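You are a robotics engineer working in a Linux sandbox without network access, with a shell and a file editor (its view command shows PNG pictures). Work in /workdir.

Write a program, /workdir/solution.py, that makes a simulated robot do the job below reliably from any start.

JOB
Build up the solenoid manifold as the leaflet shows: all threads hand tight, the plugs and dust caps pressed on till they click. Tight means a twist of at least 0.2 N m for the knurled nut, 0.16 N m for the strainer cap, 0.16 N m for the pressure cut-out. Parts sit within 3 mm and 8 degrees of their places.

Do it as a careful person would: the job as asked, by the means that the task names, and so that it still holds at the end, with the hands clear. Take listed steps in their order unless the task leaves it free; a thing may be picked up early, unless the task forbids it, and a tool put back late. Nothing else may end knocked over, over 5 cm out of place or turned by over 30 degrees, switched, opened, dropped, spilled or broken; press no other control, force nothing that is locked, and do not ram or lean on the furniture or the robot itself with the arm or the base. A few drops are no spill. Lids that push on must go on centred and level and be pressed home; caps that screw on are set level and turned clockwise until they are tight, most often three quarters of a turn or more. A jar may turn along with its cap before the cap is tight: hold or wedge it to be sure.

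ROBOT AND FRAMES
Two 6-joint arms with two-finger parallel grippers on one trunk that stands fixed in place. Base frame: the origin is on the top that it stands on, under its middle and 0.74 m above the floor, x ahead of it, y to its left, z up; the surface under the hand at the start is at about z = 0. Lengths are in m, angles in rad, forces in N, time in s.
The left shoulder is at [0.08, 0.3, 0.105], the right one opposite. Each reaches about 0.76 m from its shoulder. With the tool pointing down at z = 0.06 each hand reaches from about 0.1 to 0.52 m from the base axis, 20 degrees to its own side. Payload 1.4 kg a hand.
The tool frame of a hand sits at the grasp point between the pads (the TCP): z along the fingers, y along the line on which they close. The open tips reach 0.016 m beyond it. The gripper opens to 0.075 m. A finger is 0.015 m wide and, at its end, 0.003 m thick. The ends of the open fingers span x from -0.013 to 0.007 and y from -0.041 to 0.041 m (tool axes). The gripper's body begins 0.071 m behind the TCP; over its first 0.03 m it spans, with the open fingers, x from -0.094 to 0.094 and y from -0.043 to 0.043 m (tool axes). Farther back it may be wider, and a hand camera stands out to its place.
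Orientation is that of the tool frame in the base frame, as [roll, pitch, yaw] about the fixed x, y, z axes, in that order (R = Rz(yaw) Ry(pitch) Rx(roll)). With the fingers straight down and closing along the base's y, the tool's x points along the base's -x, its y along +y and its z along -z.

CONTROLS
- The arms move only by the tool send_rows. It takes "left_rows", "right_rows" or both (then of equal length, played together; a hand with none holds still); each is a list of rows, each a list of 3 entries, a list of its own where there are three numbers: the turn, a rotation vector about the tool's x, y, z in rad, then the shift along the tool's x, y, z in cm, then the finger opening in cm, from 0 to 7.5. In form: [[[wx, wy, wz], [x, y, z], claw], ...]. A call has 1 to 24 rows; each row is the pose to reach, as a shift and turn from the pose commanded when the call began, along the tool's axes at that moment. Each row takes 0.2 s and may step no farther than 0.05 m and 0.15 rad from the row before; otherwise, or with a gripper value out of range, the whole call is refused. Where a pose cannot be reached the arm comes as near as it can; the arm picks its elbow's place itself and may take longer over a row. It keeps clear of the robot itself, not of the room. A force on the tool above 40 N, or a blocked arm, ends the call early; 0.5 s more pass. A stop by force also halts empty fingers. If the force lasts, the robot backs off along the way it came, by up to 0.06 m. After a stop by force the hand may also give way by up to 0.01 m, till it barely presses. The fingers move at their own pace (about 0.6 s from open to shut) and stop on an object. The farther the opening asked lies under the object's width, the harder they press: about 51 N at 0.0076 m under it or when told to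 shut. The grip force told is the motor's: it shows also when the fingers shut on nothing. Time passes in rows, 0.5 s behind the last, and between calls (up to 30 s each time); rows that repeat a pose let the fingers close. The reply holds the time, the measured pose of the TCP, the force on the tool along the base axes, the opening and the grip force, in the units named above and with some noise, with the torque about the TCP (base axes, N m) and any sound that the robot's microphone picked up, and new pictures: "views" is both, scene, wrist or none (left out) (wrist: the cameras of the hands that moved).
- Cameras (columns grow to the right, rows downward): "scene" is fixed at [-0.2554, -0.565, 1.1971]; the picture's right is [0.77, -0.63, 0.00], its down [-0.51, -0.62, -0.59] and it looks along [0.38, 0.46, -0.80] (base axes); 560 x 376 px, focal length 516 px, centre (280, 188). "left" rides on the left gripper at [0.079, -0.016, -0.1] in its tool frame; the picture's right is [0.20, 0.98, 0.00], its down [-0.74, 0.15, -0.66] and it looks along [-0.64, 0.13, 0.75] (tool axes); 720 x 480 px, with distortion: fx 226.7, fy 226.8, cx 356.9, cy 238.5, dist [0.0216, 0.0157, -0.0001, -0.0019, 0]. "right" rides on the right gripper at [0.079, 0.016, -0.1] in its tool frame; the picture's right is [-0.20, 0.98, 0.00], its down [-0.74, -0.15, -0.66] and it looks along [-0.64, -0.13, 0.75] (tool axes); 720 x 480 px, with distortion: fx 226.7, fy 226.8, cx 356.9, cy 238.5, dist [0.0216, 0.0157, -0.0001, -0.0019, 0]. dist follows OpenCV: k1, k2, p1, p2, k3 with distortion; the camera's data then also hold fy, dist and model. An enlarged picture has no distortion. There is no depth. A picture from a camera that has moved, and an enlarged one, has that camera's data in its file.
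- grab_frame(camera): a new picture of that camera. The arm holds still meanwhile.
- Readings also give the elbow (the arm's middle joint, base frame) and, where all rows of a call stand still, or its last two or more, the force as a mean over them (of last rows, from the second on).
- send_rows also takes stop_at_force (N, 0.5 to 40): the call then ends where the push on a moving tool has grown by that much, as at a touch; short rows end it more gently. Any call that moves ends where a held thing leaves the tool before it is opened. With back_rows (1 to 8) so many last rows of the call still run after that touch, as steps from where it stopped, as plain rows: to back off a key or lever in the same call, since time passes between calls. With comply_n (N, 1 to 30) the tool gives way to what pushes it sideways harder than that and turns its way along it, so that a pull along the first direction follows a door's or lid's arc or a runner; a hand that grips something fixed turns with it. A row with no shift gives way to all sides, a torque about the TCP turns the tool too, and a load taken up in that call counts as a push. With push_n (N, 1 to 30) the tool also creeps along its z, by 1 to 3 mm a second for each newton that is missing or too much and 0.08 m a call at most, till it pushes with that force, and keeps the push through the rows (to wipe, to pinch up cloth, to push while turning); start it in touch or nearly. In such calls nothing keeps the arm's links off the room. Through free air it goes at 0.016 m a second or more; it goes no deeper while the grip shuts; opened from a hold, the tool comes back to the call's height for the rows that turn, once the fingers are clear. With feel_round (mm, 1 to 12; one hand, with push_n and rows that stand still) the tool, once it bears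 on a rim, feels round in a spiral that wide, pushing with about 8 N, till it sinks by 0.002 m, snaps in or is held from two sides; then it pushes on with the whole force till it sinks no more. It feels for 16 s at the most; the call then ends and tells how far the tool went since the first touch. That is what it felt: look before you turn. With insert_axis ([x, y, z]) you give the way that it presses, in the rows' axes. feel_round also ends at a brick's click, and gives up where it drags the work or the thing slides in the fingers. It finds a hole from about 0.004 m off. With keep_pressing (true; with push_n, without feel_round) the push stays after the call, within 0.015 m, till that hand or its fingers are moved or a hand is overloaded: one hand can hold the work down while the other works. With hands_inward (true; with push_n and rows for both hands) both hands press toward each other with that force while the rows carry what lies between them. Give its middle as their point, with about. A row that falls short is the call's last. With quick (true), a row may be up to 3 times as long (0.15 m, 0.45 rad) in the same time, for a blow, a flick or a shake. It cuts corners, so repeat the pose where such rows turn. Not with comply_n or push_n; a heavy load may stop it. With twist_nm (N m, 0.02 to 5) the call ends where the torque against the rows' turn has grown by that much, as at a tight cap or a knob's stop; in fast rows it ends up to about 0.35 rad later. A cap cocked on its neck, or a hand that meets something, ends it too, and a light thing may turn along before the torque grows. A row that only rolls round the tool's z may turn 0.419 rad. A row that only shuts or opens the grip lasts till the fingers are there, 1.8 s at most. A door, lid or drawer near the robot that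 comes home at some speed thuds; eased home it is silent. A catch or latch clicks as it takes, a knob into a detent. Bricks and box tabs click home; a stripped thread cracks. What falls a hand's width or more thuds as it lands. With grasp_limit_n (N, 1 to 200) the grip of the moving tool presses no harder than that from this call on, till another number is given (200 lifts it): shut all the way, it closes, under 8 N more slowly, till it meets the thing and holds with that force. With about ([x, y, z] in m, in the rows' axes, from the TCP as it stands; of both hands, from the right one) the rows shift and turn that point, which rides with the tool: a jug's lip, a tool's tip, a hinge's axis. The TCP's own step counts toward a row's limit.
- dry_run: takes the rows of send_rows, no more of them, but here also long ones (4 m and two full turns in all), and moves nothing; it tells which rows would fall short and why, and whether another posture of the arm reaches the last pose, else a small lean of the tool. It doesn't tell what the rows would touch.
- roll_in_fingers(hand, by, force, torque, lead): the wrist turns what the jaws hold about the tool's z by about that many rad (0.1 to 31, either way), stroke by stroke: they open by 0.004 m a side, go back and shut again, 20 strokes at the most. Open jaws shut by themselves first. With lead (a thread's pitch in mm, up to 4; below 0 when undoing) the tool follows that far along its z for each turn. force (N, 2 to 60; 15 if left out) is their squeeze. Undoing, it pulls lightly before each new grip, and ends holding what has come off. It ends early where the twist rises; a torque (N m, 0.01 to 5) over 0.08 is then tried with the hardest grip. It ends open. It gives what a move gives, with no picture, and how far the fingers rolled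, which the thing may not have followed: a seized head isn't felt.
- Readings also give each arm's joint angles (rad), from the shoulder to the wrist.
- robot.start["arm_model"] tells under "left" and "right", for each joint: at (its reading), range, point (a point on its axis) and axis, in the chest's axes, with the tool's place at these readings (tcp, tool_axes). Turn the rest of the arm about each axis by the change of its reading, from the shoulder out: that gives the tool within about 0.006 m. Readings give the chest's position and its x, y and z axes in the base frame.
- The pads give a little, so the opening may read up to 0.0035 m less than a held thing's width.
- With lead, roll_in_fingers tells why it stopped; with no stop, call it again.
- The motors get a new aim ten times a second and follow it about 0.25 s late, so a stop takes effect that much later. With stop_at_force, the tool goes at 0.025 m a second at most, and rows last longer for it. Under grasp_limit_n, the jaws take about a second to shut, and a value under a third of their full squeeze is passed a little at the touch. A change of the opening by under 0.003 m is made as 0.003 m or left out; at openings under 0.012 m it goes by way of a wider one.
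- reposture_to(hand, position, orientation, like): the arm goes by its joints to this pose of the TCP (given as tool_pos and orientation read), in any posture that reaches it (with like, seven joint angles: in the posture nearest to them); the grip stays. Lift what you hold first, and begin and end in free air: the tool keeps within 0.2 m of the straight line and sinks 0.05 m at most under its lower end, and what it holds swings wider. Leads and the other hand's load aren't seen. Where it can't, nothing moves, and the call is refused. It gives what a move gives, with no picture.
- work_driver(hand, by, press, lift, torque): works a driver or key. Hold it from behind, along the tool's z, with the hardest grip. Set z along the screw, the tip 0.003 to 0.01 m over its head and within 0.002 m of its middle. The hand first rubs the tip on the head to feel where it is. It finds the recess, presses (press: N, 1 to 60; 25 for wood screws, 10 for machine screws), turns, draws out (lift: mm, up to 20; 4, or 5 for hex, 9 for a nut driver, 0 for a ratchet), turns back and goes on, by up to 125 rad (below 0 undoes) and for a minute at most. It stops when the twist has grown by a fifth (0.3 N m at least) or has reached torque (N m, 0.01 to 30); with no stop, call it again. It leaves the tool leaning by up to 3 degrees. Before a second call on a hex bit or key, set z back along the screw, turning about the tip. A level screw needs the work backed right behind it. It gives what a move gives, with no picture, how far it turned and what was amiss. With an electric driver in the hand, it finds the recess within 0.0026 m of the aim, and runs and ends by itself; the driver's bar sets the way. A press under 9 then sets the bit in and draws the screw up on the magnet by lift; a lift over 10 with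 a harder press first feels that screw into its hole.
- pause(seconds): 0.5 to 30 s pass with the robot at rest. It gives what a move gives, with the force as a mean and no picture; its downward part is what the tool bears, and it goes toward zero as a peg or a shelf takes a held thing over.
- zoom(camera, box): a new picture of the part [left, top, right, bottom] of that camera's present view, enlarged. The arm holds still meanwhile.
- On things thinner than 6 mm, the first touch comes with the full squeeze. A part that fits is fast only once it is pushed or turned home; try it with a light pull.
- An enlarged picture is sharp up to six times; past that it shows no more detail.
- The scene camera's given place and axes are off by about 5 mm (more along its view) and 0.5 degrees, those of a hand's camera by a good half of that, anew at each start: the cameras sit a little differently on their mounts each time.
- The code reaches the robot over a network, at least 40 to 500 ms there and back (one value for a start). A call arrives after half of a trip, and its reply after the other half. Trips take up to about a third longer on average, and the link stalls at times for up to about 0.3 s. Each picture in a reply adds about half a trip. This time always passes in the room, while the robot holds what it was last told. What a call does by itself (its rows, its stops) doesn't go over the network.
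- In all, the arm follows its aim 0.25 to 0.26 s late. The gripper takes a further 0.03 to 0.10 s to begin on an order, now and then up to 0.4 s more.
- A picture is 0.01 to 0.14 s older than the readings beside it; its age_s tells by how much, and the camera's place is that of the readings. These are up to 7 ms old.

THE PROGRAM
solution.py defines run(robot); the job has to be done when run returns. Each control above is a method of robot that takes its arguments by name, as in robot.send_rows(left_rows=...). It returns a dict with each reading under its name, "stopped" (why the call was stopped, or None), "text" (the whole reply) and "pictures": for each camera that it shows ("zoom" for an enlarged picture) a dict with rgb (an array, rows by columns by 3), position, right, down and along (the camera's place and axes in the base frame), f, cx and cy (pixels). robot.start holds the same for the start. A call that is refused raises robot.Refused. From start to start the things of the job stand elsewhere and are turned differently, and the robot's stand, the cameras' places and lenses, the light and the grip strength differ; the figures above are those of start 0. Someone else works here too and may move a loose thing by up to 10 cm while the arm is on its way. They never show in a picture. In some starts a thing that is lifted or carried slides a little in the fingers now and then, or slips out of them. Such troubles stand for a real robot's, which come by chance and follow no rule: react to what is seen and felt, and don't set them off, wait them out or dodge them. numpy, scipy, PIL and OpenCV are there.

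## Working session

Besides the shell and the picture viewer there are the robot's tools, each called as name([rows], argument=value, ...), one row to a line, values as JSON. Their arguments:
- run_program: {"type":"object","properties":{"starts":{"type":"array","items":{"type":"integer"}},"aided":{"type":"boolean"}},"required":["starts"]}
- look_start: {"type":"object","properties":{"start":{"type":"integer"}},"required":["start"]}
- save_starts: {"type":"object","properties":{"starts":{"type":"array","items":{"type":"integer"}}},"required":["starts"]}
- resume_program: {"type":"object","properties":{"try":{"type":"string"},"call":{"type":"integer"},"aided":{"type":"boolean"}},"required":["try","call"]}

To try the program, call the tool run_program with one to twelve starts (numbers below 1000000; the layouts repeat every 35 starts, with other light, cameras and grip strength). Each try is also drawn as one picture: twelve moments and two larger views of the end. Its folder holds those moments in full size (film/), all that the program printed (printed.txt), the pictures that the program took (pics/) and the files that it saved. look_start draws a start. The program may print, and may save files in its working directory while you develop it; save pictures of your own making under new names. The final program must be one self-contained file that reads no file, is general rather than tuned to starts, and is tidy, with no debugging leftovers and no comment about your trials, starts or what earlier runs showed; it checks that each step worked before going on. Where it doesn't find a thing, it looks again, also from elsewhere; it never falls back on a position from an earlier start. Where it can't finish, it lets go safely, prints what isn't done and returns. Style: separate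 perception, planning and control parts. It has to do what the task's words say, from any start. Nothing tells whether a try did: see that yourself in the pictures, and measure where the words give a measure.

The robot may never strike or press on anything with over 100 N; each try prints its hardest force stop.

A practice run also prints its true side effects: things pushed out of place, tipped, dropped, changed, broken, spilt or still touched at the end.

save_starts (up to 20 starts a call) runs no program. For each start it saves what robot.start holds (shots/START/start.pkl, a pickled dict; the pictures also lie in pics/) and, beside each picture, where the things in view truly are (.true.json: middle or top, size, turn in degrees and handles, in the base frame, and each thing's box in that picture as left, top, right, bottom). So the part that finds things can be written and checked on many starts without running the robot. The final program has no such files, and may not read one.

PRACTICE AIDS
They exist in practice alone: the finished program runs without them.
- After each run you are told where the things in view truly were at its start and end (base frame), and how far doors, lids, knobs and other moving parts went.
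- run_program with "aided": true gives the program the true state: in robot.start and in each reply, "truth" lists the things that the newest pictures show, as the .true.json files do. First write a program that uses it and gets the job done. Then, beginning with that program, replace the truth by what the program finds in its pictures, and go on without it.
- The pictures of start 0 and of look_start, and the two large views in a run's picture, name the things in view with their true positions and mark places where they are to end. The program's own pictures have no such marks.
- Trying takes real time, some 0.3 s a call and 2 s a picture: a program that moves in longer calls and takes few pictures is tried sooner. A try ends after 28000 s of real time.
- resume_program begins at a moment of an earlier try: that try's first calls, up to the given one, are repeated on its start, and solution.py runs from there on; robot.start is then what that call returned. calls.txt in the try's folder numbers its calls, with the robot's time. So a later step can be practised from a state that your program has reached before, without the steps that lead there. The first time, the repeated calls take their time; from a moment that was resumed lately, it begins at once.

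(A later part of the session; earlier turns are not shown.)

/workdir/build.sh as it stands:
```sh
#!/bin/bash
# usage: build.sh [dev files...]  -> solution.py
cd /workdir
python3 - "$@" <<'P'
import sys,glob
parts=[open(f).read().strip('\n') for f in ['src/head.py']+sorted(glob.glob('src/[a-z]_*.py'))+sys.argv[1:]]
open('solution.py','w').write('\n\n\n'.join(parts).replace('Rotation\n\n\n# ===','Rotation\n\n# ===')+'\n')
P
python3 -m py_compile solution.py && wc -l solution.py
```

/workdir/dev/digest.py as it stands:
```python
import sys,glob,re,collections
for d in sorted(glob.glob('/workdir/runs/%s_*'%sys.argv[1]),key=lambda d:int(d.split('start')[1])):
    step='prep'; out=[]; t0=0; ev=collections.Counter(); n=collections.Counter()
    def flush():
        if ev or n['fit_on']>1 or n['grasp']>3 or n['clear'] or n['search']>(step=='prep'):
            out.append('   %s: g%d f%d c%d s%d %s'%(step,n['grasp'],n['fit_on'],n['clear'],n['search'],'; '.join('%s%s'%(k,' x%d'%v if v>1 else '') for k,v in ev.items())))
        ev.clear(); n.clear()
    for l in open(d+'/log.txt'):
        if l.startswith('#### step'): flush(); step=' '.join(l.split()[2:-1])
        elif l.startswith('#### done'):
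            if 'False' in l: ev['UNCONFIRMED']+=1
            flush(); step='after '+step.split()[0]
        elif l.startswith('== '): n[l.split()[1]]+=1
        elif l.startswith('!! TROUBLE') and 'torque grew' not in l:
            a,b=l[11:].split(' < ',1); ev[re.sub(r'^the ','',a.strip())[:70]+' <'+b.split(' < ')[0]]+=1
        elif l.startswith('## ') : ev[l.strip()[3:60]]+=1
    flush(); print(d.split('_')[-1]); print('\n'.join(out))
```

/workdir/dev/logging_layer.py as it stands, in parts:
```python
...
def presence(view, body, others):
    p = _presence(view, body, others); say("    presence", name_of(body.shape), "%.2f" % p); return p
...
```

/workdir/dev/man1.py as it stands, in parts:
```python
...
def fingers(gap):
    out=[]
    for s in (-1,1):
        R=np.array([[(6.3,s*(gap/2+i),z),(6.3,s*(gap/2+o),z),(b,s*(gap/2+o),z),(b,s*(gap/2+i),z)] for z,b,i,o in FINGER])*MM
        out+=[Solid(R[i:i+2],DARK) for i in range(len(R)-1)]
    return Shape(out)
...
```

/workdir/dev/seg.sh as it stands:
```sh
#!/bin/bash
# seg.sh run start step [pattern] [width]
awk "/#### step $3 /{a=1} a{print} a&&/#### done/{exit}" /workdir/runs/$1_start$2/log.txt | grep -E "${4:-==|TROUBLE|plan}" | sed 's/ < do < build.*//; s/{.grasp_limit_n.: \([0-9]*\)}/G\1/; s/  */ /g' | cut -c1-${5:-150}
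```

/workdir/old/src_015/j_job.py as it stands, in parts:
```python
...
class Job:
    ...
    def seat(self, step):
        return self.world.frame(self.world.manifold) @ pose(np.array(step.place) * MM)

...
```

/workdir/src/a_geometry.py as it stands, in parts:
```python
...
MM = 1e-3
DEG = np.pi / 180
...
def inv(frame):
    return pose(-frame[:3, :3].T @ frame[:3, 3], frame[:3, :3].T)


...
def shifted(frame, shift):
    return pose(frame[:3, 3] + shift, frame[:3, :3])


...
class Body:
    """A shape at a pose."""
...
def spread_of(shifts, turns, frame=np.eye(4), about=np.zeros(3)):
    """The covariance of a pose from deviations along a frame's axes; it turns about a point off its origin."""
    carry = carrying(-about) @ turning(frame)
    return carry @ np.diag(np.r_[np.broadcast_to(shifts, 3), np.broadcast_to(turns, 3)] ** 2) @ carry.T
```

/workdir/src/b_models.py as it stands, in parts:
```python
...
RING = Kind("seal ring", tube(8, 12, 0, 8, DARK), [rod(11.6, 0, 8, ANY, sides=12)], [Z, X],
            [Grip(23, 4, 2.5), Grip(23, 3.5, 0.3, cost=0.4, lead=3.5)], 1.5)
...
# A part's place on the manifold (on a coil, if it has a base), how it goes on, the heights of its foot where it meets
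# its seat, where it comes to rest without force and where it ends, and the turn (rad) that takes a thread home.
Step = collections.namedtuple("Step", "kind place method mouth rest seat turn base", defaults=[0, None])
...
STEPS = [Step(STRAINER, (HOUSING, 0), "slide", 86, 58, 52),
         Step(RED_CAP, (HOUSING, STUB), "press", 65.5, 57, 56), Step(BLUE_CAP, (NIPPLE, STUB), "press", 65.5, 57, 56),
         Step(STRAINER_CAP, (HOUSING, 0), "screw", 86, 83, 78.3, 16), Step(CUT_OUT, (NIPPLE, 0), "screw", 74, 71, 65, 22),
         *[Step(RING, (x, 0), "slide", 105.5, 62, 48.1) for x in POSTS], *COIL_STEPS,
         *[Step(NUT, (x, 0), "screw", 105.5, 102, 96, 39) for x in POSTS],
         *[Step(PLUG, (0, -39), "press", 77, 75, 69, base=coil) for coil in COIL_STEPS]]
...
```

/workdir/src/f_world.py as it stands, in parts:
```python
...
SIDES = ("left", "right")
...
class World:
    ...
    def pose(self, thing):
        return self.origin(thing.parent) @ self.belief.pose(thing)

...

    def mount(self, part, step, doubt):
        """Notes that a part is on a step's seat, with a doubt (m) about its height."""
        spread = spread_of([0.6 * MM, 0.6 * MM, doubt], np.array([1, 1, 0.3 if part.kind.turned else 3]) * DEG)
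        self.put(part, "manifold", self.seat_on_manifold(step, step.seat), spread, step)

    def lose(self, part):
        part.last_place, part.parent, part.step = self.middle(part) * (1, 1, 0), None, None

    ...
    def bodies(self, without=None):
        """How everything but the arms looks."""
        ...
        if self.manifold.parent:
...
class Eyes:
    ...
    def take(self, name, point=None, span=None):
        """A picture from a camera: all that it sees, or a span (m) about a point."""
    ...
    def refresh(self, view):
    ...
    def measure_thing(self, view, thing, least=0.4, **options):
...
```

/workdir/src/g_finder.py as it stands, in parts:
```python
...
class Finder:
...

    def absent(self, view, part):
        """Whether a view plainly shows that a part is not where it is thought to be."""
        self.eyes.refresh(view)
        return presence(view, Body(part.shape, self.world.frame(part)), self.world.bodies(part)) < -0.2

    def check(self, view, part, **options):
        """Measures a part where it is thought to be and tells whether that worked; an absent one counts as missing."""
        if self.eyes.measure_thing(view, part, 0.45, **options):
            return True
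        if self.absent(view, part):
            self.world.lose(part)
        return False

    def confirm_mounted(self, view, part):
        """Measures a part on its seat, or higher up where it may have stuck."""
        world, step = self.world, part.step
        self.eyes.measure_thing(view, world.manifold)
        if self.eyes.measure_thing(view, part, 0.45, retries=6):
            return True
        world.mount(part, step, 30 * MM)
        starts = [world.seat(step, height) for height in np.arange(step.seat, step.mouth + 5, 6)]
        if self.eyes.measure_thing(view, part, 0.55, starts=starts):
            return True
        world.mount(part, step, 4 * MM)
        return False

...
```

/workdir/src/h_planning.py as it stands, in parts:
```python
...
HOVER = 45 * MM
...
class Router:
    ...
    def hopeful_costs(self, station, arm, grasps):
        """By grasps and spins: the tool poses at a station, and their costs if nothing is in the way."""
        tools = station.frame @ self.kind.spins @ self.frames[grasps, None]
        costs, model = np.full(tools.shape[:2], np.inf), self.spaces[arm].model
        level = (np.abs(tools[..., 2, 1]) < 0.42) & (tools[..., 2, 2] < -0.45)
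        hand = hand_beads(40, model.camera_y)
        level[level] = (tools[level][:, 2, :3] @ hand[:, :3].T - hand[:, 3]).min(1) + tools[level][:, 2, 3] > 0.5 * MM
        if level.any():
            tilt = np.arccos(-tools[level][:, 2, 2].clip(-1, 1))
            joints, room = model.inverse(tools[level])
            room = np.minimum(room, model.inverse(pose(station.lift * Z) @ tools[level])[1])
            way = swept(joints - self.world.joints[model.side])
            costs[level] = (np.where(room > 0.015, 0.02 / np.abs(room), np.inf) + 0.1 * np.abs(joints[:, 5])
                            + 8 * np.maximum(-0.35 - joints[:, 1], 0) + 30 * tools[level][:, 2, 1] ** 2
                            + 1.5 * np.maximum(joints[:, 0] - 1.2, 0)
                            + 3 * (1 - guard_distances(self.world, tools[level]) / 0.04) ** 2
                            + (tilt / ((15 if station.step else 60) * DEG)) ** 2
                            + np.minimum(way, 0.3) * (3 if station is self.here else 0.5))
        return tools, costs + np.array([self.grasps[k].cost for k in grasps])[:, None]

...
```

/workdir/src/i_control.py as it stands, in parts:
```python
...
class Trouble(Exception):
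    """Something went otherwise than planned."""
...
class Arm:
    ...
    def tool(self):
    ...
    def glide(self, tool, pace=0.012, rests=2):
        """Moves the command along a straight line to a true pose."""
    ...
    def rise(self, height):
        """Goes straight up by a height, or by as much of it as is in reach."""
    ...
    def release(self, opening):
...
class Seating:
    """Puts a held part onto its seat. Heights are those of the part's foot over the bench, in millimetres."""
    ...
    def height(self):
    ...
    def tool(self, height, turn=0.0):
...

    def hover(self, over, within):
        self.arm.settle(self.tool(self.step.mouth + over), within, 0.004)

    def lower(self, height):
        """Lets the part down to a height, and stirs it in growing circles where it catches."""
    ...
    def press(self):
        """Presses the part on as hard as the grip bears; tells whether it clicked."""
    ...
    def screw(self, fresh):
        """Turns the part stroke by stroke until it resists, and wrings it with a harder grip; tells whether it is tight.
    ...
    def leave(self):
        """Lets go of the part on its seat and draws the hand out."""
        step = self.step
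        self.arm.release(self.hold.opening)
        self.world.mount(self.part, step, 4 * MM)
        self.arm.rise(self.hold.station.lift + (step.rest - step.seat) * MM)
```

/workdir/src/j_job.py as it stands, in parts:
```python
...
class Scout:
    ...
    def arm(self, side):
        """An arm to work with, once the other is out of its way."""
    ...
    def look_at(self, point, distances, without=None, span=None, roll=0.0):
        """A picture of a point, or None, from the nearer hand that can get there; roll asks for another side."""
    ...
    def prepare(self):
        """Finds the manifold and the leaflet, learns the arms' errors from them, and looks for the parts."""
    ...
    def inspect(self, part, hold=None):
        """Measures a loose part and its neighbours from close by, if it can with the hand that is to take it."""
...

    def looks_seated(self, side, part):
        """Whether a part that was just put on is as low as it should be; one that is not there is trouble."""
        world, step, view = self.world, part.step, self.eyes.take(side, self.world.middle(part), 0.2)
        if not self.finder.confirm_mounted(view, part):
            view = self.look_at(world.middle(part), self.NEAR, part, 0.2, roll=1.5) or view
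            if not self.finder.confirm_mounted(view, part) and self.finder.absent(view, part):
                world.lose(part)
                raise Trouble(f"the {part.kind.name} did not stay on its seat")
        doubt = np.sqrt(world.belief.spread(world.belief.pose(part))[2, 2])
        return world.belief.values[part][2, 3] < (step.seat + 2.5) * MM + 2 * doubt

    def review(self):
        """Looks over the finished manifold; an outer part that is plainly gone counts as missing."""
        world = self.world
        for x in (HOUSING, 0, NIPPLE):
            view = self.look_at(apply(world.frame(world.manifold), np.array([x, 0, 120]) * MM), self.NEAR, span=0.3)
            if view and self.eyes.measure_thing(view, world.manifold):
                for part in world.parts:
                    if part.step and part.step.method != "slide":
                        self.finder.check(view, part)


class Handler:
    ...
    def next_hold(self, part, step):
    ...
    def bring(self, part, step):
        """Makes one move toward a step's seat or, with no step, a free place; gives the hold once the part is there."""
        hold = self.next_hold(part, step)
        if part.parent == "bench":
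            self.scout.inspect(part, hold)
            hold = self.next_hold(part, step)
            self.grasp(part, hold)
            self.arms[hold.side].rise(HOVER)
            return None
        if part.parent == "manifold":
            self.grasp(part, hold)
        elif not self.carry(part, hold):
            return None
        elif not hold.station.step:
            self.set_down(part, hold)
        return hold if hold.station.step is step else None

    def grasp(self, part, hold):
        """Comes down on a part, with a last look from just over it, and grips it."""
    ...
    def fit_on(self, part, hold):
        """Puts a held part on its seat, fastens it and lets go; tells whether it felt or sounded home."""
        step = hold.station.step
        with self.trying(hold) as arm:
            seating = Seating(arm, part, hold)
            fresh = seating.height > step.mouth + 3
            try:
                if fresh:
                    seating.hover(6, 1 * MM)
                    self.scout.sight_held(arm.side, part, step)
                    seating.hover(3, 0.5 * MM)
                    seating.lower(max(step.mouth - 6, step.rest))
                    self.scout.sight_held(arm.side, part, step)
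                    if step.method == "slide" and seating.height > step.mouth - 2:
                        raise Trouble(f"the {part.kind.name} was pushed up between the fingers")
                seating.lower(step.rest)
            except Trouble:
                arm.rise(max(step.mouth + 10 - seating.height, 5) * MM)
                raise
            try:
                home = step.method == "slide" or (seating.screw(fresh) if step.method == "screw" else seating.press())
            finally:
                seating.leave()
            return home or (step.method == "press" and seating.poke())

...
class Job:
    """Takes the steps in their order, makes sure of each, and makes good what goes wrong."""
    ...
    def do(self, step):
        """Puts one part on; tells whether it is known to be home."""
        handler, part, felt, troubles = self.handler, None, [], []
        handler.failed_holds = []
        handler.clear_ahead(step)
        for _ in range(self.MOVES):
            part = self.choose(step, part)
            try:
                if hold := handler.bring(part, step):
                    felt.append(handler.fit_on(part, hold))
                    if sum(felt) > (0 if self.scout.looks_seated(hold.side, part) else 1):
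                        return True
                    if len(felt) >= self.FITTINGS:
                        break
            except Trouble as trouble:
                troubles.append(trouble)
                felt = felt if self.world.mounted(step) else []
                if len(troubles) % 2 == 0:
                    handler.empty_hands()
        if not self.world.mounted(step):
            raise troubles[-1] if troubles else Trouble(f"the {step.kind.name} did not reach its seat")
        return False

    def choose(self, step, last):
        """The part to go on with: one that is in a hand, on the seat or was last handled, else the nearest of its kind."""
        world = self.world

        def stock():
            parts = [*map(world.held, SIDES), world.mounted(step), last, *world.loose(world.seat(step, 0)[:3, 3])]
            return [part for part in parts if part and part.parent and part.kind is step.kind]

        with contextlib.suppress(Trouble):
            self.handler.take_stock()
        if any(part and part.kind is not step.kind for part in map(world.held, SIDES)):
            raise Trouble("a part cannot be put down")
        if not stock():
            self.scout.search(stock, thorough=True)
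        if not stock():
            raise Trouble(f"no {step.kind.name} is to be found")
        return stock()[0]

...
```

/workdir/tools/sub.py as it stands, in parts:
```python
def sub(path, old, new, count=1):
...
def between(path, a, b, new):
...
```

```bash
cd /workdir && python3 - <<'P'
import sys; sys.path.insert(0,'tools')
from sub import *
sub('src/h_planning.py','((15 if station.step else 60) * DEG)','((12 if station.step else 60) * DEG)')
sub('src/b_models.py','"slide", 105.5, 62, 48.1)','"slide", 105.5, 89, 48.1)')
sub('src/b_models.py','''# its seat, where it comes to rest without force and where it ends,''','''# its seat, to which it is lowered without force and where it ends,''')
sub('src/i_control.py','''        step = self.step
        self.arm.release(self.hold.opening)
        self.world.mount(self.part, step, 4 * MM)
        self.arm.rise(self.hold.station.lift + (step.rest - step.seat) * MM)''','''        sunk = max(self.step.rest - self.height, 0) * MM
        self.arm.release(self.hold.opening)
        self.world.mount(self.part, self.step, 4 * MM)
        self.arm.rise(self.hold.station.lift + sunk)''')
sub('src/i_control.py','''    def hover(self, over, within):''','''    def entered(self):
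        """Whether the part has gone over the mouth of its seat, rather than been pushed up or aside in the fingers."""
        frame, step = inv(self.world.seat(self.step, 0)) @ self.arm.tool @ self.in_hand, self.step
        return (np.linalg.norm(frame[:2, 3]) < 4.5 * MM and frame[2, 2] > np.cos(15 * DEG)
                and (step.method != "slide" or self.height < step.mouth - 2))

    def hover(self, over, within):''')
sub('src/j_job.py','''                    if step.method == "slide" and seating.height > step.mouth - 2:
                        raise Trouble(f"the {part.kind.name} was pushed up between the fingers")''','''                    if not seating.entered():
                        raise Trouble(f"the {part.kind.name} has shifted between the fingers")''')
P
cat > dev/subset.py <<'P'
def _subset(self):
    self.scout.prepare()
    for k in (5, 6, 7):
        self.do(STEPS[k])
Job.build = _subset
P
./build.sh dev/logging_layer.py dev/subset.py
```

```text
2647 solution.py
```

run_program(starts=[14,17,19,36,37,38,40,41], aided=true)

```text
start 14: the program ran to its end; ended at 290 s after 165 calls; force stops 0; side effects: none; picture: runs/034_start14/film.png
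truly, at the start (base frame, m): seal ring middle [0.347, 0.421, 0.004], turned -25.0 degrees; valve coil middle [0.351, 0.242, 0.02], turned 66.0 degrees; seal ring middle [0.244, 0.282, 0.004], turned -94.0 degrees; valve coil middle [0.187, 0.361, 0.02], turned -53.0 degrees; seal ring middle [0.023, 0.143, 0.004], turned 168.0 degrees; valve coil middle [0.475, 0.269, 0.02], turned -52.0 degrees; mesh strainer middle [0.421, 0.407, 0.024], turned 46.0 degrees; knurled nut middle [0.069, -0.092, 0.008], turned 129.0 degrees; coil plug middle [0.451, -0.004, 0.013], turned 13.0 degrees; knurled nut middle [0.24, -0.081, 0.008], turned -77.0 degrees; coil plug middle [0.174, -0.314, 0.013], turned -16.0 degrees; knurled nut middle [0.234, -0.164, 0.008], turned -158.0 degrees; coil plug middle [0.213, -0.407, 0.013], turned -4.0 degrees; strainer cap middle [0.233, 0.083, 0.014], turned 46.0 degrees; pressure cut-out middle [0.458, -0.093, 0.013], turned -131.0 degrees; dust cap middle [0.304, -0.55, 0.008], turned -52.0 degrees
truly, at the end (base frame, m): seal ring middle [0.318, -0.108, 0.052], turned 77.0 degrees; valve coil middle [0.351, 0.242, 0.02], turned 66.0 degrees; seal ring middle [0.319, 0.036, 0.052], turned 161.0 degrees; valve coil middle [0.187, 0.361, 0.02], turned -53.0 degrees; seal ring middle [0.319, -0.036, 0.052], turned 41.0 degrees; valve coil middle [0.475, 0.269, 0.02], turned -52.0 degrees; mesh strainer middle [0.421, 0.407, 0.024], turned 46.0 degrees; knurled nut middle [0.069, -0.092, 0.008], turned 129.0 degrees; coil plug middle [0.451, -0.004, 0.013], turned 13.0 degrees; knurled nut middle [0.24, -0.081, 0.008], turned -77.0 degrees; coil plug middle [0.174, -0.314, 0.013], turned -16.0 degrees; knurled nut middle [0.234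, -0.164, 0.008], turned -158.0 degrees; coil plug middle [0.213, -0.407, 0.013], turned -4.0 degrees; strainer cap middle [0.233, 0.083, 0.014], turned 46.0 degrees; pressure cut-out middle [0.458, -0.093, 0.013], turned -131.0 degrees; dust cap middle [0.304, -0.55, 0.008], turned -52.0 degrees
Not done: part 1, the mesh strainer.
Not done: part 2, the red dust cap.
Not done: part 3, the blue dust cap.
Not done: part 4, the strainer cap.
Not done: part 5, the pressure cut-out.
Not done: part 9, the blue coil.
Not done: part 10, the green coil.
Not done: part 11, the red coil.
Not done: part 12, the knurled nut.
Not done: part 13, the knurled nut.
Not done: part 14, the knurled nut.
Not done: part 15, the coil plug.
Not done: part 16, the coil plug.
Not done: part 17, the coil plug.
end 289s cpu 54

start 17: the program ran to its end; ended at 345 s after 220 calls; force stops 0; side effects: none; picture: runs/034_start17/film.png
truly, at the start (base frame, m): seal ring middle [0.203, -0.013, 0.004], turned 33.0 degrees; valve coil middle [0.131, -0.032, 0.02], turned 92.0 degrees; seal ring middle [0.448, 0.304, 0.004], turned 178.0 degrees; valve coil middle [0.099, 0.122, 0.02], turned -32.0 degrees; seal ring middle [0.294, 0.149, 0.004], turned 3.0 degrees; valve coil middle [0.301, 0.218, 0.02], turned 81.0 degrees; mesh strainer middle [0.146, 0.046, 0.024], turned -35.0 degrees; knurled nut middle [0.204, -0.416, 0.008], turned -116.0 degrees; coil plug middle [0.54, -0.469, 0.013], turned -8.0 degrees; knurled nut middle [0.47, -0.359, 0.008], turned 69.0 degrees; coil plug middle [0.23, -0.173, 0.013], turned -71.0 degrees; knurled nut middle [0.434, -0.457, 0.008], turned -45.0 degrees; coil plug middle [0.297, -0.498, 0.013], turned -168.0 degrees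; strainer cap middle [0.218, 0.069, 0.014], turned -82.0 degrees; pressure cut-out middle [0.406, -0.34, 0.013], turned -40.0 degrees; dust cap middle [0.527, -0.317, 0.008], turned 66.0 degrees
truly, at the end (base frame, m): seal ring middle [0.325, -0.037, 0.093], turned 114.0 degrees; valve coil middle [0.131, -0.032, 0.02], turned 92.0 degrees; seal ring middle [0.343, -0.18, 0.052], turned 67.0 degrees; valve coil middle [0.099, 0.122, 0.02], turned -32.0 degrees; seal ring middle [0.334, -0.109, 0.092], turned -38.0 degrees; valve coil middle [0.301, 0.218, 0.02], turned 81.0 degrees; mesh strainer middle [0.146, 0.046, 0.024], turned -35.0 degrees; knurled nut middle [0.204, -0.416, 0.008], turned -116.0 degrees; coil plug middle [0.54, -0.469, 0.013], turned -8.0 degrees; knurled nut middle [0.47, -0.359, 0.008], turned 69.0 degrees; coil plug middle [0.23, -0.173, 0.013], turned -71.0 degrees; knurled nut middle [0.434, -0.457, 0.008], turned -45.0 degrees; coil plug middle [0.297, -0.498, 0.013], turned -168.0 degrees; strainer cap middle [0.218, 0.069, 0.014], turned -82.0 degrees; pressure cut-out middle [0.406, -0.34, 0.013], turned -40.0 degrees; dust cap middle [0.527, -0.317, 0.008], turned 66.0 degrees
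Not done: part 1, the mesh strainer.
Not done: part 2, the red dust cap.
Not done: part 3, the blue dust cap.
Not done: part 4, the strainer cap.
Not done: part 5, the pressure cut-out.
Not done: part 9, the blue coil.
Not done: part 10, the green coil.
Not done: part 11, the red coil.
Not done: part 12, the knurled nut.
Not done: part 13, the knurled nut.
Not done: part 14, the knurled nut.
Not done: part 15, the coil plug.
Not done: part 16, the coil plug.
Not done: part 17, the coil plug.
end 345s cpu 64

start 19: the program ran to its end; ended at 316 s after 175 calls; force stops 0; side effects: none; picture: runs/034_start19/film.png
truly, at the start (base frame, m): seal ring middle [0.223, 0.695, 0.004], turned -18.0 degrees; valve coil middle [0.441, 0.475, 0.02], turned -117.0 degrees; seal ring middle [0.286, 0.299, 0.004], turned 141.0 degrees; valve coil middle [0.277, 0.445, 0.02], turned -163.0 degrees; seal ring middle [0.533, 0.604, 0.004], turned 106.0 degrees; valve coil middle [0.487, 0.758, 0.02], turned 63.0 degrees; mesh strainer middle [0.251, 0.545, 0.024], turned 123.0 degrees; knurled nut middle [0.354, -0.083, 0.008], turned -66.0 degrees; coil plug middle [0.424, -0.128, 0.013], turned 75.0 degrees; knurled nut middle [0.486, -0.04, 0.008], turned 163.0 degrees; coil plug middle [0.208, 0.02, 0.013], turned 29.0 degrees; knurled nut middle [0.08, -0.027, 0.008], turned 118.0 degrees; coil plug middle [0.29, -0.223, 0.013], turned -103.0 degrees; strainer cap middle [0.145, 0.504, 0.014], turned 134.0 degrees; pressure cut-out middle [0.172, -0.053, 0.013], turned 70.0 degrees; dust cap middle [0.43, 0.048, 0.008], turned -37.0 degrees
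truly, at the end (base frame, m): seal ring middle [0.334, 0.177, 0.052], turned -132.0 degrees; valve coil middle [0.441, 0.475, 0.02], turned -117.0 degrees; seal ring middle [0.362, 0.319, 0.052], turned 79.0 degrees; valve coil middle [0.277, 0.445, 0.02], turned -163.0 degrees; seal ring middle [0.348, 0.248, 0.052], turned 82.0 degrees; valve coil middle [0.487, 0.758, 0.02], turned 63.0 degrees; mesh strainer middle [0.251, 0.545, 0.024], turned 123.0 degrees; knurled nut middle [0.354, -0.083, 0.008], turned -66.0 degrees; coil plug middle [0.424, -0.128, 0.013], turned 75.0 degrees; knurled nut middle [0.486, -0.04, 0.008], turned 163.0 degrees; coil plug middle [0.208, 0.02, 0.013], turned 29.0 degrees; knurled nut middle [0.08, -0.027, 0.008], turned 118.0 degrees; coil plug middle [0.29, -0.223, 0.013], turned -103.0 degrees; strainer cap middle [0.145, 0.504, 0.014], turned 134.0 degrees; pressure cut-out middle [0.172, -0.053, 0.013], turned 70.0 degrees; dust cap middle [0.43, 0.048, 0.008], turned -37.0 degrees
Not done: part 1, the mesh strainer.
Not done: part 2, the red dust cap.
Not done: part 3, the blue dust cap.
Not done: part 4, the strainer cap.
Not done: part 5, the pressure cut-out.
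Not done: part 9, the blue coil.
Not done: part 10, the green coil.
Not done: part 11, the red coil.
Not done: part 12, the knurled nut.
Not done: part 13, the knurled nut.
Not done: part 14, the knurled nut.
Not done: part 15, the coil plug.
Not done: part 16, the coil plug.
Not done: part 17, the coil plug.
end 316s cpu 66

start 36: the program ran to its end; ended at 259 s after 160 calls; force stops 0; side effects: none; picture: runs/034_start36/film.png
truly, at the start (base frame, m): seal ring middle [0.477, 0.228, 0.004], turned -22.0 degrees; valve coil middle [0.575, 0.507, 0.02], turned -57.0 degrees; seal ring middle [0.236, 0.226, 0.004], turned 49.0 degrees; valve coil middle [0.142, 0.558, 0.02], turned 123.0 degrees; seal ring middle [0.376, 0.484, 0.004], turned -51.0 degrees; valve coil middle [0.275, 0.318, 0.02], turned 66.0 degrees; mesh strainer middle [0.305, 0.449, 0.024], turned 103.0 degrees; knurled nut middle [0.178, -0.14, 0.008], turned -155.0 degrees; coil plug middle [0.316, -0.234, 0.013], turned -144.0 degrees; coil plug middle [0.142, -0.005, 0.013], turned -18.0 degrees; knurled nut middle [0.376, -0.401, 0.008], turned -133.0 degrees; coil plug middle [0.314, -0.302, 0.013], turned -42.0 degrees; strainer cap middle [0.423, 0.404, 0.014], turned -5.0 degrees; pressure cut-out middle [0.235, 0.019, 0.013], turned -163.0 degrees; dust cap middle [0.4, -0.187, 0.008], turned 125.0 degrees; plug holder middle [0.261, -0.215, 0.011], turned -99.0 degrees
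truly, at the end (base frame, m): seal ring middle [0.337, 0.097, 0.052], turned -11.0 degrees; valve coil middle [0.575, 0.507, 0.02], turned -57.0 degrees; valve coil middle [0.142, 0.558, 0.02], turned 123.0 degrees; seal ring middle [0.326, 0.026, 0.052], turned -18.0 degrees; valve coil middle [0.275, 0.318, 0.02], turned 66.0 degrees; mesh strainer middle [0.305, 0.449, 0.024], turned 103.0 degrees; knurled nut middle [0.178, -0.14, 0.008], turned -155.0 degrees; coil plug middle [0.316, -0.234, 0.013], turned -144.0 degrees; coil plug middle [0.142, -0.005, 0.013], turned -18.0 degrees; knurled nut middle [0.376, -0.401, 0.008], turned -133.0 degrees; coil plug middle [0.314, -0.302, 0.013], turned -42.0 degrees; strainer cap middle [0.423, 0.404, 0.014], turned -5.0 degrees; pressure cut-out middle [0.235, 0.019, 0.013], turned -163.0 degrees; plug holder middle [0.261, -0.215, 0.011], turned -99.0 degrees
Not done: part 1, the mesh strainer.
Not done: part 2, the red dust cap.
Not done: part 3, the blue dust cap.
Not done: part 4, the strainer cap.
Not done: part 5, the pressure cut-out.
Not done: part 9, the blue coil.
Not done: part 10, the green coil.
Not done: part 11, the red coil.
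Not done: part 12, the knurled nut.
Not done: part 13, the knurled nut.
Not done: part 14, the knurled nut.
Not done: part 15, the coil plug.
Not done: part 16, the coil plug.
Not done: part 17, the coil plug.
end 259s cpu 55

start 37: the program ran to its end; ended at 200 s after 155 calls; force stops 0; side effects: none; picture: runs/034_start37/film.png
truly, at the start (base frame, m): seal ring middle [0.233, 0.61, 0.004], turned -48.0 degrees; valve coil middle [0.295, 0.448, 0.02], turned 114.0 degrees; seal ring middle [0.558, 0.517, 0.004], turned 151.0 degrees; valve coil middle [0.15, 0.525, 0.02], turned 3.0 degrees; seal ring middle [0.328, 0.585, 0.004], turned -102.0 degrees; valve coil middle [0.2, 0.368, 0.02], turned -135.0 degrees; mesh strainer middle [0.611, 0.567, 0.024], turned 114.0 degrees; knurled nut middle [0.14, -0.125, 0.008], turned -72.0 degrees; coil plug middle [0.245, -0.174, 0.013], turned 155.0 degrees; knurled nut middle [0.407, -0.074, 0.008], turned 119.0 degrees; coil plug middle [0.405, -0.248, 0.013], turned -47.0 degrees; strainer cap middle [0.293, 0.314, 0.014], turned 75.0 degrees; pressure cut-out middle [0.231, 0.248, 0.013], turned -81.0 degrees; dust cap middle [0.59, -0.128, 0.008], turned -147.0 degrees; dust cap middle [0.157, -0.024, 0.008], turned -82.0 degrees; leaflet middle [0.642, 0.247, 0.133], turned -98.0 degrees
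truly, at the end (base frame, m): seal ring middle [0.358, 0.15, 0.052], turned 178.0 degrees; valve coil middle [0.295, 0.448, 0.02], turned 114.0 degrees; valve coil middle [0.15, 0.525, 0.02], turned 3.0 degrees; seal ring middle [0.364, 0.222, 0.052], turned -146.0 degrees; valve coil middle [0.2, 0.368, 0.02], turned -135.0 degrees; mesh strainer middle [0.611, 0.567, 0.024], turned 114.0 degrees; knurled nut middle [0.14, -0.125, 0.008], turned -72.0 degrees; coil plug middle [0.269, 0.009, 0.013], turned -157.0 degrees; coil plug middle [0.245, -0.174, 0.013], turned 155.0 degrees; knurled nut middle [0.407, -0.074, 0.008], turned 119.0 degrees; coil plug middle [0.405, -0.248, 0.013], turned -47.0 degrees; strainer cap middle [0.293, 0.314, 0.014], turned 75.0 degrees; dust cap middle [0.59, -0.128, 0.008], turned -147.0 degrees
Not done: part 1, the mesh strainer.
Not done: part 2, the red dust cap.
Not done: part 3, the blue dust cap.
Not done: part 4, the strainer cap.
Not done: part 5, the pressure cut-out.
Not done: part 9, the blue coil.
Not done: part 10, the green coil.
Not done: part 11, the red coil.
Not done: part 12, the knurled nut.
Not done: part 13, the knurled nut.
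Not done: part 14, the knurled nut.
Not done: part 15, the coil plug.
Not done: part 16, the coil plug.
Not done: part 17, the coil plug.
end 200s cpu 45

start 38: the program ran to its end; ended at 308 s after 182 calls; force stops 0; side effects: none; picture: runs/034_start38/film.png
truly, at the start (base frame, m): seal ring middle [0.274, 0.461, 0.004], turned -28.0 degrees; valve coil middle [0.202, 0.47, 0.02], turned 125.0 degrees; seal ring middle [0.315, 0.598, 0.004], turned -174.0 degrees; valve coil middle [0.393, 0.547, 0.02], turned -90.0 degrees; seal ring middle [0.575, 0.459, 0.004], turned -145.0 degrees; valve coil middle [0.356, 0.686, 0.02], turned -19.0 degrees; mesh strainer middle [0.121, 0.547, 0.024], turned 9.0 degrees; knurled nut middle [0.345, -0.172, 0.008], turned 38.0 degrees; coil plug middle [0.367, -0.096, 0.013], turned -11.0 degrees; knurled nut middle [0.287, -0.289, 0.008], turned -98.0 degrees; coil plug middle [0.154, -0.197, 0.013], turned 166.0 degrees; strainer cap middle [0.203, 0.263, 0.014], turned -29.0 degrees; pressure cut-out middle [0.215, -0.055, 0.013], turned -76.0 degrees; dust cap middle [0.055, -0.087, 0.008], turned 156.0 degrees; dust cap middle [0.143, -0.157, 0.008], turned 84.0 degrees; leaflet middle [0.587, 0.181, 0.133], turned -84.0 degrees
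truly, at the end (base frame, m): seal ring middle [0.348, 0.286, 0.052], turned -167.0 degrees; valve coil middle [0.202, 0.47, 0.02], turned 125.0 degrees; seal ring middle [0.336, 0.142, 0.052], turned 105.0 degrees; valve coil middle [0.393, 0.547, 0.02], turned -90.0 degrees; seal ring middle [0.342, 0.214, 0.052], turned -44.0 degrees; valve coil middle [0.356, 0.686, 0.02], turned -19.0 degrees; mesh strainer middle [0.121, 0.547, 0.024], turned 9.0 degrees; knurled nut middle [0.194, 0.192, 0.008], turned 52.0 degrees; coil plug middle [0.227, 0.123, 0.013], turned 161.0 degrees; knurled nut middle [0.287, -0.289, 0.008], turned -98.0 degrees; coil plug middle [0.154, -0.197, 0.013], turned 166.0 degrees; strainer cap middle [0.203, 0.263, 0.014], turned -29.0 degrees; dust cap middle [0.055, -0.087, 0.008], turned 156.0 degrees; dust cap middle [0.143, -0.157, 0.008], turned 84.0 degrees
Not done: part 1, the mesh strainer.
Not done: part 2, the red dust cap.
Not done: part 3, the blue dust cap.
Not done: part 4, the strainer cap.
Not done: part 5, the pressure cut-out.
Not done: part 9, the blue coil.
Not done: part 10, the green coil.
Not done: part 11, the red coil.
Not done: part 12, the knurled nut.
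Not done: part 13, the knurled nut.
Not done: part 14, the knurled nut.
Not done: part 15, the coil plug.
Not done: part 16, the coil plug.
Not done: part 17, the coil plug.
end 308s cpu 77

start 40: the program ran to its end; ended at 258 s after 184 calls; force stops 0; side effects: none; picture: runs/034_start40/film.png
truly, at the start (base frame, m): seal ring middle [0.501, 0.482, 0.004], turned 78.0 degrees; valve coil middle [0.263, 0.527, 0.02], turned 118.0 degrees; seal ring middle [0.336, 0.503, 0.004], turned 175.0 degrees; valve coil middle [0.398, 0.629, 0.02], turned 5.0 degrees; seal ring middle [0.318, 0.597, 0.004], turned 1.0 degrees; valve coil middle [0.321, 0.688, 0.02], turned -8.0 degrees; mesh strainer middle [0.104, 0.594, 0.024], turned -123.0 degrees; knurled nut middle [0.37, -0.024, 0.008], turned -16.0 degrees; coil plug middle [0.201, 0.201, 0.013], turned -109.0 degrees; knurled nut middle [0.083, -0.064, 0.008], turned 171.0 degrees; coil plug middle [0.413, -0.136, 0.013], turned 31.0 degrees; knurled nut middle [0.251, -0.214, 0.008], turned -148.0 degrees; coil plug middle [0.339, -0.149, 0.013], turned 9.0 degrees; strainer cap middle [0.412, 0.516, 0.014], turned -177.0 degrees; pressure cut-out middle [0.278, 0.232, 0.013], turned -112.0 degrees; dust cap middle [0.104, 0.129, 0.008], turned -176.0 degrees
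truly, at the end (base frame, m): seal ring middle [0.341, 0.263, 0.052], turned 65.0 degrees; valve coil middle [0.263, 0.527, 0.02], turned 118.0 degrees; seal ring middle [0.35, 0.335, 0.052], turned -109.0 degrees; valve coil middle [0.398, 0.629, 0.02], turned 5.0 degrees; seal ring middle [0.332, 0.191, 0.093], turned 8.0 degrees; valve coil middle [0.321, 0.688, 0.02], turned -8.0 degrees; mesh strainer middle [0.104, 0.594, 0.024], turned -123.0 degrees; knurled nut middle [0.37, -0.024, 0.008], turned -16.0 degrees; coil plug middle [0.201, 0.201, 0.013], turned -109.0 degrees; knurled nut middle [0.083, -0.064, 0.008], turned 171.0 degrees; coil plug middle [0.413, -0.136, 0.013], turned 31.0 degrees; knurled nut middle [0.251, -0.214, 0.008], turned -148.0 degrees; coil plug middle [0.339, -0.149, 0.013], turned 9.0 degrees; strainer cap middle [0.412, 0.516, 0.014], turned -177.0 degrees; pressure cut-out middle [0.278, 0.232, 0.013], turned -112.0 degrees; dust cap middle [0.104, 0.129, 0.008], turned -176.0 degrees
Not done: part 1, the mesh strainer.
Not done: part 2, the red dust cap.
Not done: part 3, the blue dust cap.
Not done: part 4, the strainer cap.
Not done: part 5, the pressure cut-out.
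Not done: part 9, the blue coil.
Not done: part 10, the green coil.
Not done: part 11, the red coil.
Not done: part 12, the knurled nut.
Not done: part 13, the knurled nut.
Not done: part 14, the knurled nut.
Not done: part 15, the coil plug.
Not done: part 16, the coil plug.
Not done: part 17, the coil plug.
end 258s cpu 75

start 41: the program ran to its end; ended at 914 s after 425 calls; force stops 0; side effects: none; picture: runs/034_start41/film.png
truly, at the start (base frame, m): seal ring middle [0.285, 0.167, 0.004], turned 24.0 degrees; valve coil middle [0.311, 0.08, 0.02], turned 132.0 degrees; seal ring middle [0.062, 0.144, 0.004], turned -170.0 degrees; valve coil middle [0.173, -0.181, 0.02], turned 0.0 degrees; seal ring middle [0.204, 0.211, 0.004], turned -93.0 degrees; valve coil middle [0.184, -0.014, 0.02], turned 112.0 degrees; mesh strainer middle [0.232, -0.136, 0.024], turned -41.0 degrees; knurled nut middle [0.426, -0.458, 0.008], turned 26.0 degrees; coil plug middle [0.395, -0.695, 0.013], turned 70.0 degrees; knurled nut middle [0.272, -0.418, 0.008], turned 45.0 degrees; coil plug middle [0.268, -0.556, 0.013], turned 101.0 degrees; knurled nut middle [0.168, -0.4, 0.008], turned 99.0 degrees; coil plug middle [0.519, -0.449, 0.013], turned -81.0 degrees; strainer cap middle [0.168, 0.119, 0.014], turned 51.0 degrees; pressure cut-out middle [0.261, -0.29, 0.013], turned 151.0 degrees; dust cap middle [0.561, -0.516, 0.008], turned -62.0 degrees
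truly, at the end (base frame, m): seal ring middle [0.342, -0.172, 0.052], turned -25.0 degrees; valve coil middle [0.311, 0.08, 0.02], turned 132.0 degrees; seal ring middle [0.354, -0.243, 0.06], turned -130.0 degrees; valve coil middle [0.173, -0.181, 0.02], turned 0.0 degrees; valve coil middle [0.184, -0.014, 0.02], turned 112.0 degrees; mesh strainer middle [0.232, -0.136, 0.024], turned -41.0 degrees; knurled nut middle [0.426, -0.458, 0.008], turned 26.0 degrees; coil plug middle [0.395, -0.695, 0.013], turned 70.0 degrees; knurled nut middle [0.272, -0.418, 0.008], turned 45.0 degrees; coil plug middle [0.268, -0.556, 0.013], turned 101.0 degrees; knurled nut middle [0.168, -0.4, 0.008], turned 99.0 degrees; coil plug middle [0.519, -0.449, 0.013], turned -81.0 degrees; strainer cap middle [0.168, 0.119, 0.014], turned 51.0 degrees; pressure cut-out middle [0.261, -0.29, 0.013], turned 151.0 degrees; dust cap middle [0.561, -0.516, 0.008], turned -62.0 degrees; dust cap middle [0.458, -0.519, 0.008], turned 64.0 degrees
Gave up: no seal ring is to be found.
Not done: part 1, the mesh strainer.
Not done: part 2, the red dust cap.
Not done: part 3, the blue dust cap.
Not done: part 4, the strainer cap.
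Not done: part 5, the pressure cut-out.
Not done: part 8, the seal ring.
Not done: part 9, the blue coil.
Not done: part 10, the green coil.
Not done: part 11, the red coil.
Not done: part 12, the knurled nut.
Not done: part 13, the knurled nut.
Not done: part 14, the knurled nut.
Not done: part 15, the coil plug.
Not done: part 16, the coil plug.
Not done: part 17, the coil plug.
end 914s cpu 349
```

```bash
cd /workdir && python3 dev/digest.py 034 | grep -v "after\|Not done" ; dev/seg.sh 034 41 7 "==|TROUBLE|AT|fit .* seal|SEATED|presence|zoom" 110 | sed -n '/fit_on/,/search/p' | head -50;  dev/seg.sh 034 17 6 "==|TROUBLE|AT|SEATED|presence|zoom|send" 170 | sed -n '/fit_on/,$p' | grep -v "^\[.*send . [4-9]" | head -50
```

```text
start14
start17
   6 seal ring: g2 f2 c0 s0 
   7 seal ring: g2 f2 c0 s0 
start19
start36
start37
   8 seal ring: g1 f1 c0 s1 seal ring is not where it was <inspect
start38
start40
   8 seal ring: g2 f2 c0 s0 
start41
   7 seal ring: g2 f2 c0 s1 seal ring did not stay on its seat <looks_seated
== fit_on seal ring [ 354.7 -242.2 120.2] 195s
 AT hover [ -0.3 -0.1 111.9] tilt [0.1 0.1] turn 0.00
[127] zoom right
 fit right seal ring q0.59 n157 s0.6 | -0.0 0.2 -0.6 -0.6 -0.2 0.3
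 AT hover [ 0.2 0. 108.5] tilt [-0.2 0.1] turn 0.00
 AT lower [ 1. -0.1 94.5] tilt [-0.2 -0.1] turn 0.00
[130] zoom right
 fit right seal ring q0.54 n152 s2.2 | -0.0 -0.5 1.1 -1.3 -0.3 -0.1
 fit right seal ring q0.63 n150 s0.8 | 0.3 -1.1 2.4 -3.9 -1.6 -0.1
 AT lower [ 1. 0.6 90.3] tilt [-0.8 -0.5] turn -0.00
== looks_seated seal ring [ 353.9 -243.7 52.1] 212s
[134] zoom right
 fit right seal ring q0.05 n156 s0.1 | -0.0 0.2 0.6 -0.0 0.0 -0.0
 fit right seal ring q0.51 n217 s1.7 | 0.1 -0.2 38.9 0.1 -0.0 -0.0
[136] zoom right
 fit right seal ring q0.25 n133 s17.7 | -1.2 -2.1 8.3 0.5 -0.4 -0.1
 fit right seal ring q0.41 n156 s4.0 | -0.4 -0.9 42.5 0.4 0.1 -0.1
 presence seal ring -0.77
!! TROUBLE the seal ring did not stay on its seat < looks_seated < do < _subset < run < <module> < _run_code <
== search {} ['seal ring']
== fit_on seal ring [ 356.5 -242.6 123.1] 347s
 AT hover [ 0.1 0.1 112.3] tilt [ 0. -0.1] turn -0.00
[214] zoom right
 fit right seal ring q0.67 n157 s2.0 | 0.9 0.1 -1.0 0.1 -1.1 0.2
 AT hover [ 0.4 0.2 109.1] tilt [-0. -0.1] turn 0.00
 AT lower [-0.6 0.2 97.8] tilt [-0. 0.] turn 0.00
[217] zoom right
 fit right seal ring q0.42 n147 s0.1 | -0.1 0.0 0.2 -0.1 0.2 0.0
 fit right seal ring q0.44 n141 s0.2 | -0.4 0.0 0.5 -0.3 1.5 -0.0
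 AT lower [-0.2 -0.1 83.5] tilt [-0. 1.] turn 0.00
== looks_seated seal ring [ 353.3 -243.7 52.1] 362s
[221] zoom right
 fit right seal ring q0.58 n173 s1.4 | -1.1 0.1 2.4 0.1 -0.1 -0.0
 SEATED seal ring True [-0.1 -0.4 49.1] [ 0.1 0.1 -0. ] sd 1.2 TRUTH seal ring [0.354, -0.243, 0.06] y-130.0 t
== fit_on seal ring [321.5 -33.6 117.3] 142s
 AT hover [ -0.2 -0.5 112. ] tilt [0.1 0.2] turn -0.00
[98] zoom right
[99 147s] send r 3 gap 23.2 g 1.4 F [1.1, 0.4, 0.8] T [0.0, 0.03, 0.03] 
[100 149s] send r 3 gap 23.2 g 1.2 F [-0.4, -0.4, -0.2] T [0.04, 0.04, 0.02] 
[101 150s] send r 3 gap 23.2 g 2.0 F [1.8, 1.9, 0.9] T [0.02, -0.02, 0.02] 
 AT hover [ 0.1 0.3 108.1] tilt [-0.1 -0.2] turn 0.00
 AT lower [ 0.3 0.5 97.2] tilt [-0.1 -0.2] turn 0.00
[103] zoom right
 AT lower [-0.2 -0.4 88.9] tilt [ 0.2 -0.1] turn 0.00
[105 156s] send r 1 gap 30.4 g 0.0 F [0.8, -0.1, 1.3] T [-0.02, 0.03, 0.0] 
== looks_seated seal ring [324.9 -35.8 52.1] 158s
[107] zoom right
 SEATED seal ring False [-71.8 -0.2 87.9] [ 0.2 -0.1 0. ] sd 1.2 TRUTH seal ring [0.325, -0.037, 0.093] y113.0 t17 [0.085, 0.101]
== grasp seal ring [324.8 -36. 91.9] 158s
[108 161s] send r 2 G50 gap 30.4 g 0.0 F [-1.1, 0.6, -0.6] T [-0.03, -0.07, -0.02] 
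[109] zoom right
[111] zoom right
[112 165s] send r 3 gap 30.4 g 0.0 F [0.1, 1.0, 0.8] T [-0.05, -0.03, -0.02] 
[114 168s] send r 3 gap 30.4 g 0.1 F [0.1, 0.0, 0.9] T [-0.06, 0.0, -0.01] 
[115 170s] send r 1 {'grasp_limit_n': 1.5} gap 24.9 g 5.9 F [-0.4, 1.0, 0.9] T [-0.01, -0.07, -0.02] 
== fit_on seal ring [324.6 -36.5 91.7] 170s
 AT lower [ 0.8 -0.3 87.4] tilt [-0.1 -0. ] turn 0.00
[117 173s] send r 1 gap 31.0 g 0.1 F [1.4, 1.5, 1.9] T [-0.11, -0.05, 0.0] 
== looks_seated seal ring [325. -35.7 52.1] 175s
[119] zoom right
 SEATED seal ring False [-71.7 -0. 87.6] [-0. -0.1 0. ] sd 1.1 TRUTH seal ring [0.325, -0.037, 0.093] y114.0 t17 [0.085, 0.101]
```

```bash
cd /workdir && python3 - <<'P'
import sys; sys.path.insert(0,'tools')
from sub import *
sub('src/b_models.py','"slide", 105.5, 89, 48.1)','"slide", 105.5, 68, 48.1)')
sub('src/f_world.py','''    def mount(self, part, step, doubt):
        """Notes that a part is on a step's seat, with a doubt (m) about its height."""
        spread = spread_of([0.6 * MM, 0.6 * MM, doubt], np.array([1, 1, 0.3 if part.kind.turned else 3]) * DEG)
''','''    def mount(self, part, step, doubt, tilt=1):
        """Notes that a part is on a step's seat, with doubts about its height (m) and its tilt (degrees)."""
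        spread = spread_of([0.6 * MM, 0.6 * MM, doubt], np.array([tilt, tilt, 0.3 if part.kind.turned else 3]) * DEG,
                           about=4 * MM * Z)
''')
sub('src/g_finder.py','''        """Measures a part on its seat, or higher up where it may have stuck."""''','''        """Measures a part on its seat, or higher up and askew where it may have stuck."""''')
sub('src/g_finder.py','''        world.mount(part, step, 30 * MM)
        starts = [world.seat(step, height) for height in np.arange(step.seat, step.mouth + 5, 6)]
        if self.eyes.measure_thing(view, part, 0.55, starts=starts):''','''        world.mount(part, step, 30 * MM, 9)
        starts = [world.seat(step, height) for height in np.arange(step.seat, step.mouth + 5, 4)]
        if self.eyes.measure_thing(view, part, 0.5, starts=starts):''')
between('src/j_job.py','    def looks_seated(','    def review(','''    def seat_views(self, part, side=None):
        """Pictures of a part on its seat: from where a hand is, if one is named, and then from other sides."""
        middle = self.world.middle(part)
        if side:
            yield self.eyes.take(side, middle, 0.2)
        for rise in (10 * MM, 30 * MM):
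            if view := self.look_at(middle + rise * Z, self.NEAR, part, 0.2, roll=1.5):
                yield view

    def looks_seated(self, side, part):
        """Whether a part that was just put on is as low as it should be; one that is not there is trouble."""
        world, absent = self.world, False
        for view in self.seat_views(part, side):
            if self.finder.confirm_mounted(view, part):
                doubt = np.sqrt(world.belief.spread(world.belief.pose(part))[2, 2])
                return world.belief.values[part][2, 3] < (part.step.seat + 2.5) * MM + 2 * doubt
            absent |= self.finder.absent(view, part)
        if absent:
            world.lose(part)
            raise Trouble(f"the {part.kind.name} did not stay on its seat")
        return True

    def search_seat(self, part, step):
        """Looks whether a missing part has stayed behind on a step's seat."""
        self.world.mount(part, step, 4 * MM)
        if not any(self.finder.confirm_mounted(view, part) and self.finder.presence(view, part) > 0.2
                   for view in self.seat_views(part)):
            part.parent = part.step = None

''')
between('src/g_finder.py','    def absent(','    def check(','''    def presence(self, view, part):
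        self.eyes.refresh(view)
        return presence(view, Body(part.shape, self.world.frame(part)), self.world.bodies(part))

    def absent(self, view, part):
        """Whether a view plainly shows that a part is not where it is thought to be."""
        return self.presence(view, part) < -0.2

''')
sub('src/j_job.py','''        if part.parent == "bench":
            self.scout.inspect(part, hold)
            hold = self.next_hold(part, step)
            self.grasp(part, hold)
            self.arms[hold.side].rise(HOVER)
            return None
        if part.parent == "manifold":
            self.grasp(part, hold)
        elif not''','''        if part.parent == "bench":
            self.scout.inspect(part, hold)
            hold = self.next_hold(part, step)
        if part.parent not in SIDES:
            stays = part.step and part.step.method != "slide"
            self.grasp(part, hold)
            if not stays:
                self.arms[hold.side].rise(HOVER)
                return None
        elif not''')
sub('src/j_job.py','seating.lower(max(step.mouth - 6, step.rest))','seating.lower(max(step.mouth - 4, step.rest))')
sub('src/j_job.py','''has shifted between the fingers")
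''','''has shifted between the fingers")
                    if part.kind is RING:
                        seating.hover(-6, 0.5 * MM)
''')
sub('src/j_job.py','''                home = step.method == "slide" or (seating.screw(fresh) if step.method == "screw" else seating.press())''',
'''                home = step.method != "slide" and (seating.screw(fresh) if step.method == "screw" else seating.press())''')
sub('src/j_job.py','''                    if sum(felt) > (0 if self.scout.looks_seated(hold.side, part) else 1):
                        return True''','''                    seated = self.scout.looks_seated(hold.side, part)
                    if seated + sum(felt) >= (1 if step.method == "slide" else 2):
                        return True''')
sub('src/j_job.py','''        if any(part and part.kind is not step.kind for part in map(world.held, SIDES)):
            raise Trouble("a part cannot be put down")
''','''        if any(part and part.kind is not step.kind for part in map(world.held, SIDES)):
            raise Trouble("a part cannot be put down")
        if last and not last.parent:
            self.scout.search_seat(last, step)
''')
P
grep -n "def spread_of" -A10 src/a_geometry.py
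cat > dev/subset.py <<'P'
def _subset(self):
    self.scout.prepare()
    for k in (5, 6, 7):
        self.do(STEPS[k])
Job.build = _subset
Job.finish = lambda self: None
_lower, _n = Seating.lower, collections.Counter()
def _early(self, height):
    """the first fitting of each ring lets go high up"""
    if height == self.step.rest:
        _n[self.step.place] += 1
        if _n[self.step.place] == 1 and self.step.place[0] != 0:
            self.arm.glide(shifted(self.tool(87), self.arm.tool[:3, 0] * 1.8 * MM), 0.003); return
    _lower(self, height)
Seating.lower = _early
P
./build.sh dev/logging_layer.py dev/subset.py
```

```text
219:def spread_of(shifts, turns, frame=np.eye(4), about=np.zeros(3)):
220-    """The covariance of a pose from deviations along a frame's axes; it turns about a point off its origin."""
221-    carry = carrying(-about) @ turning(frame)
222-    return carry @ np.diag(np.r_[np.broadcast_to(shifts, 3), np.broadcast_to(turns, 3)] ** 2) @ carry.T
2685 solution.py
```

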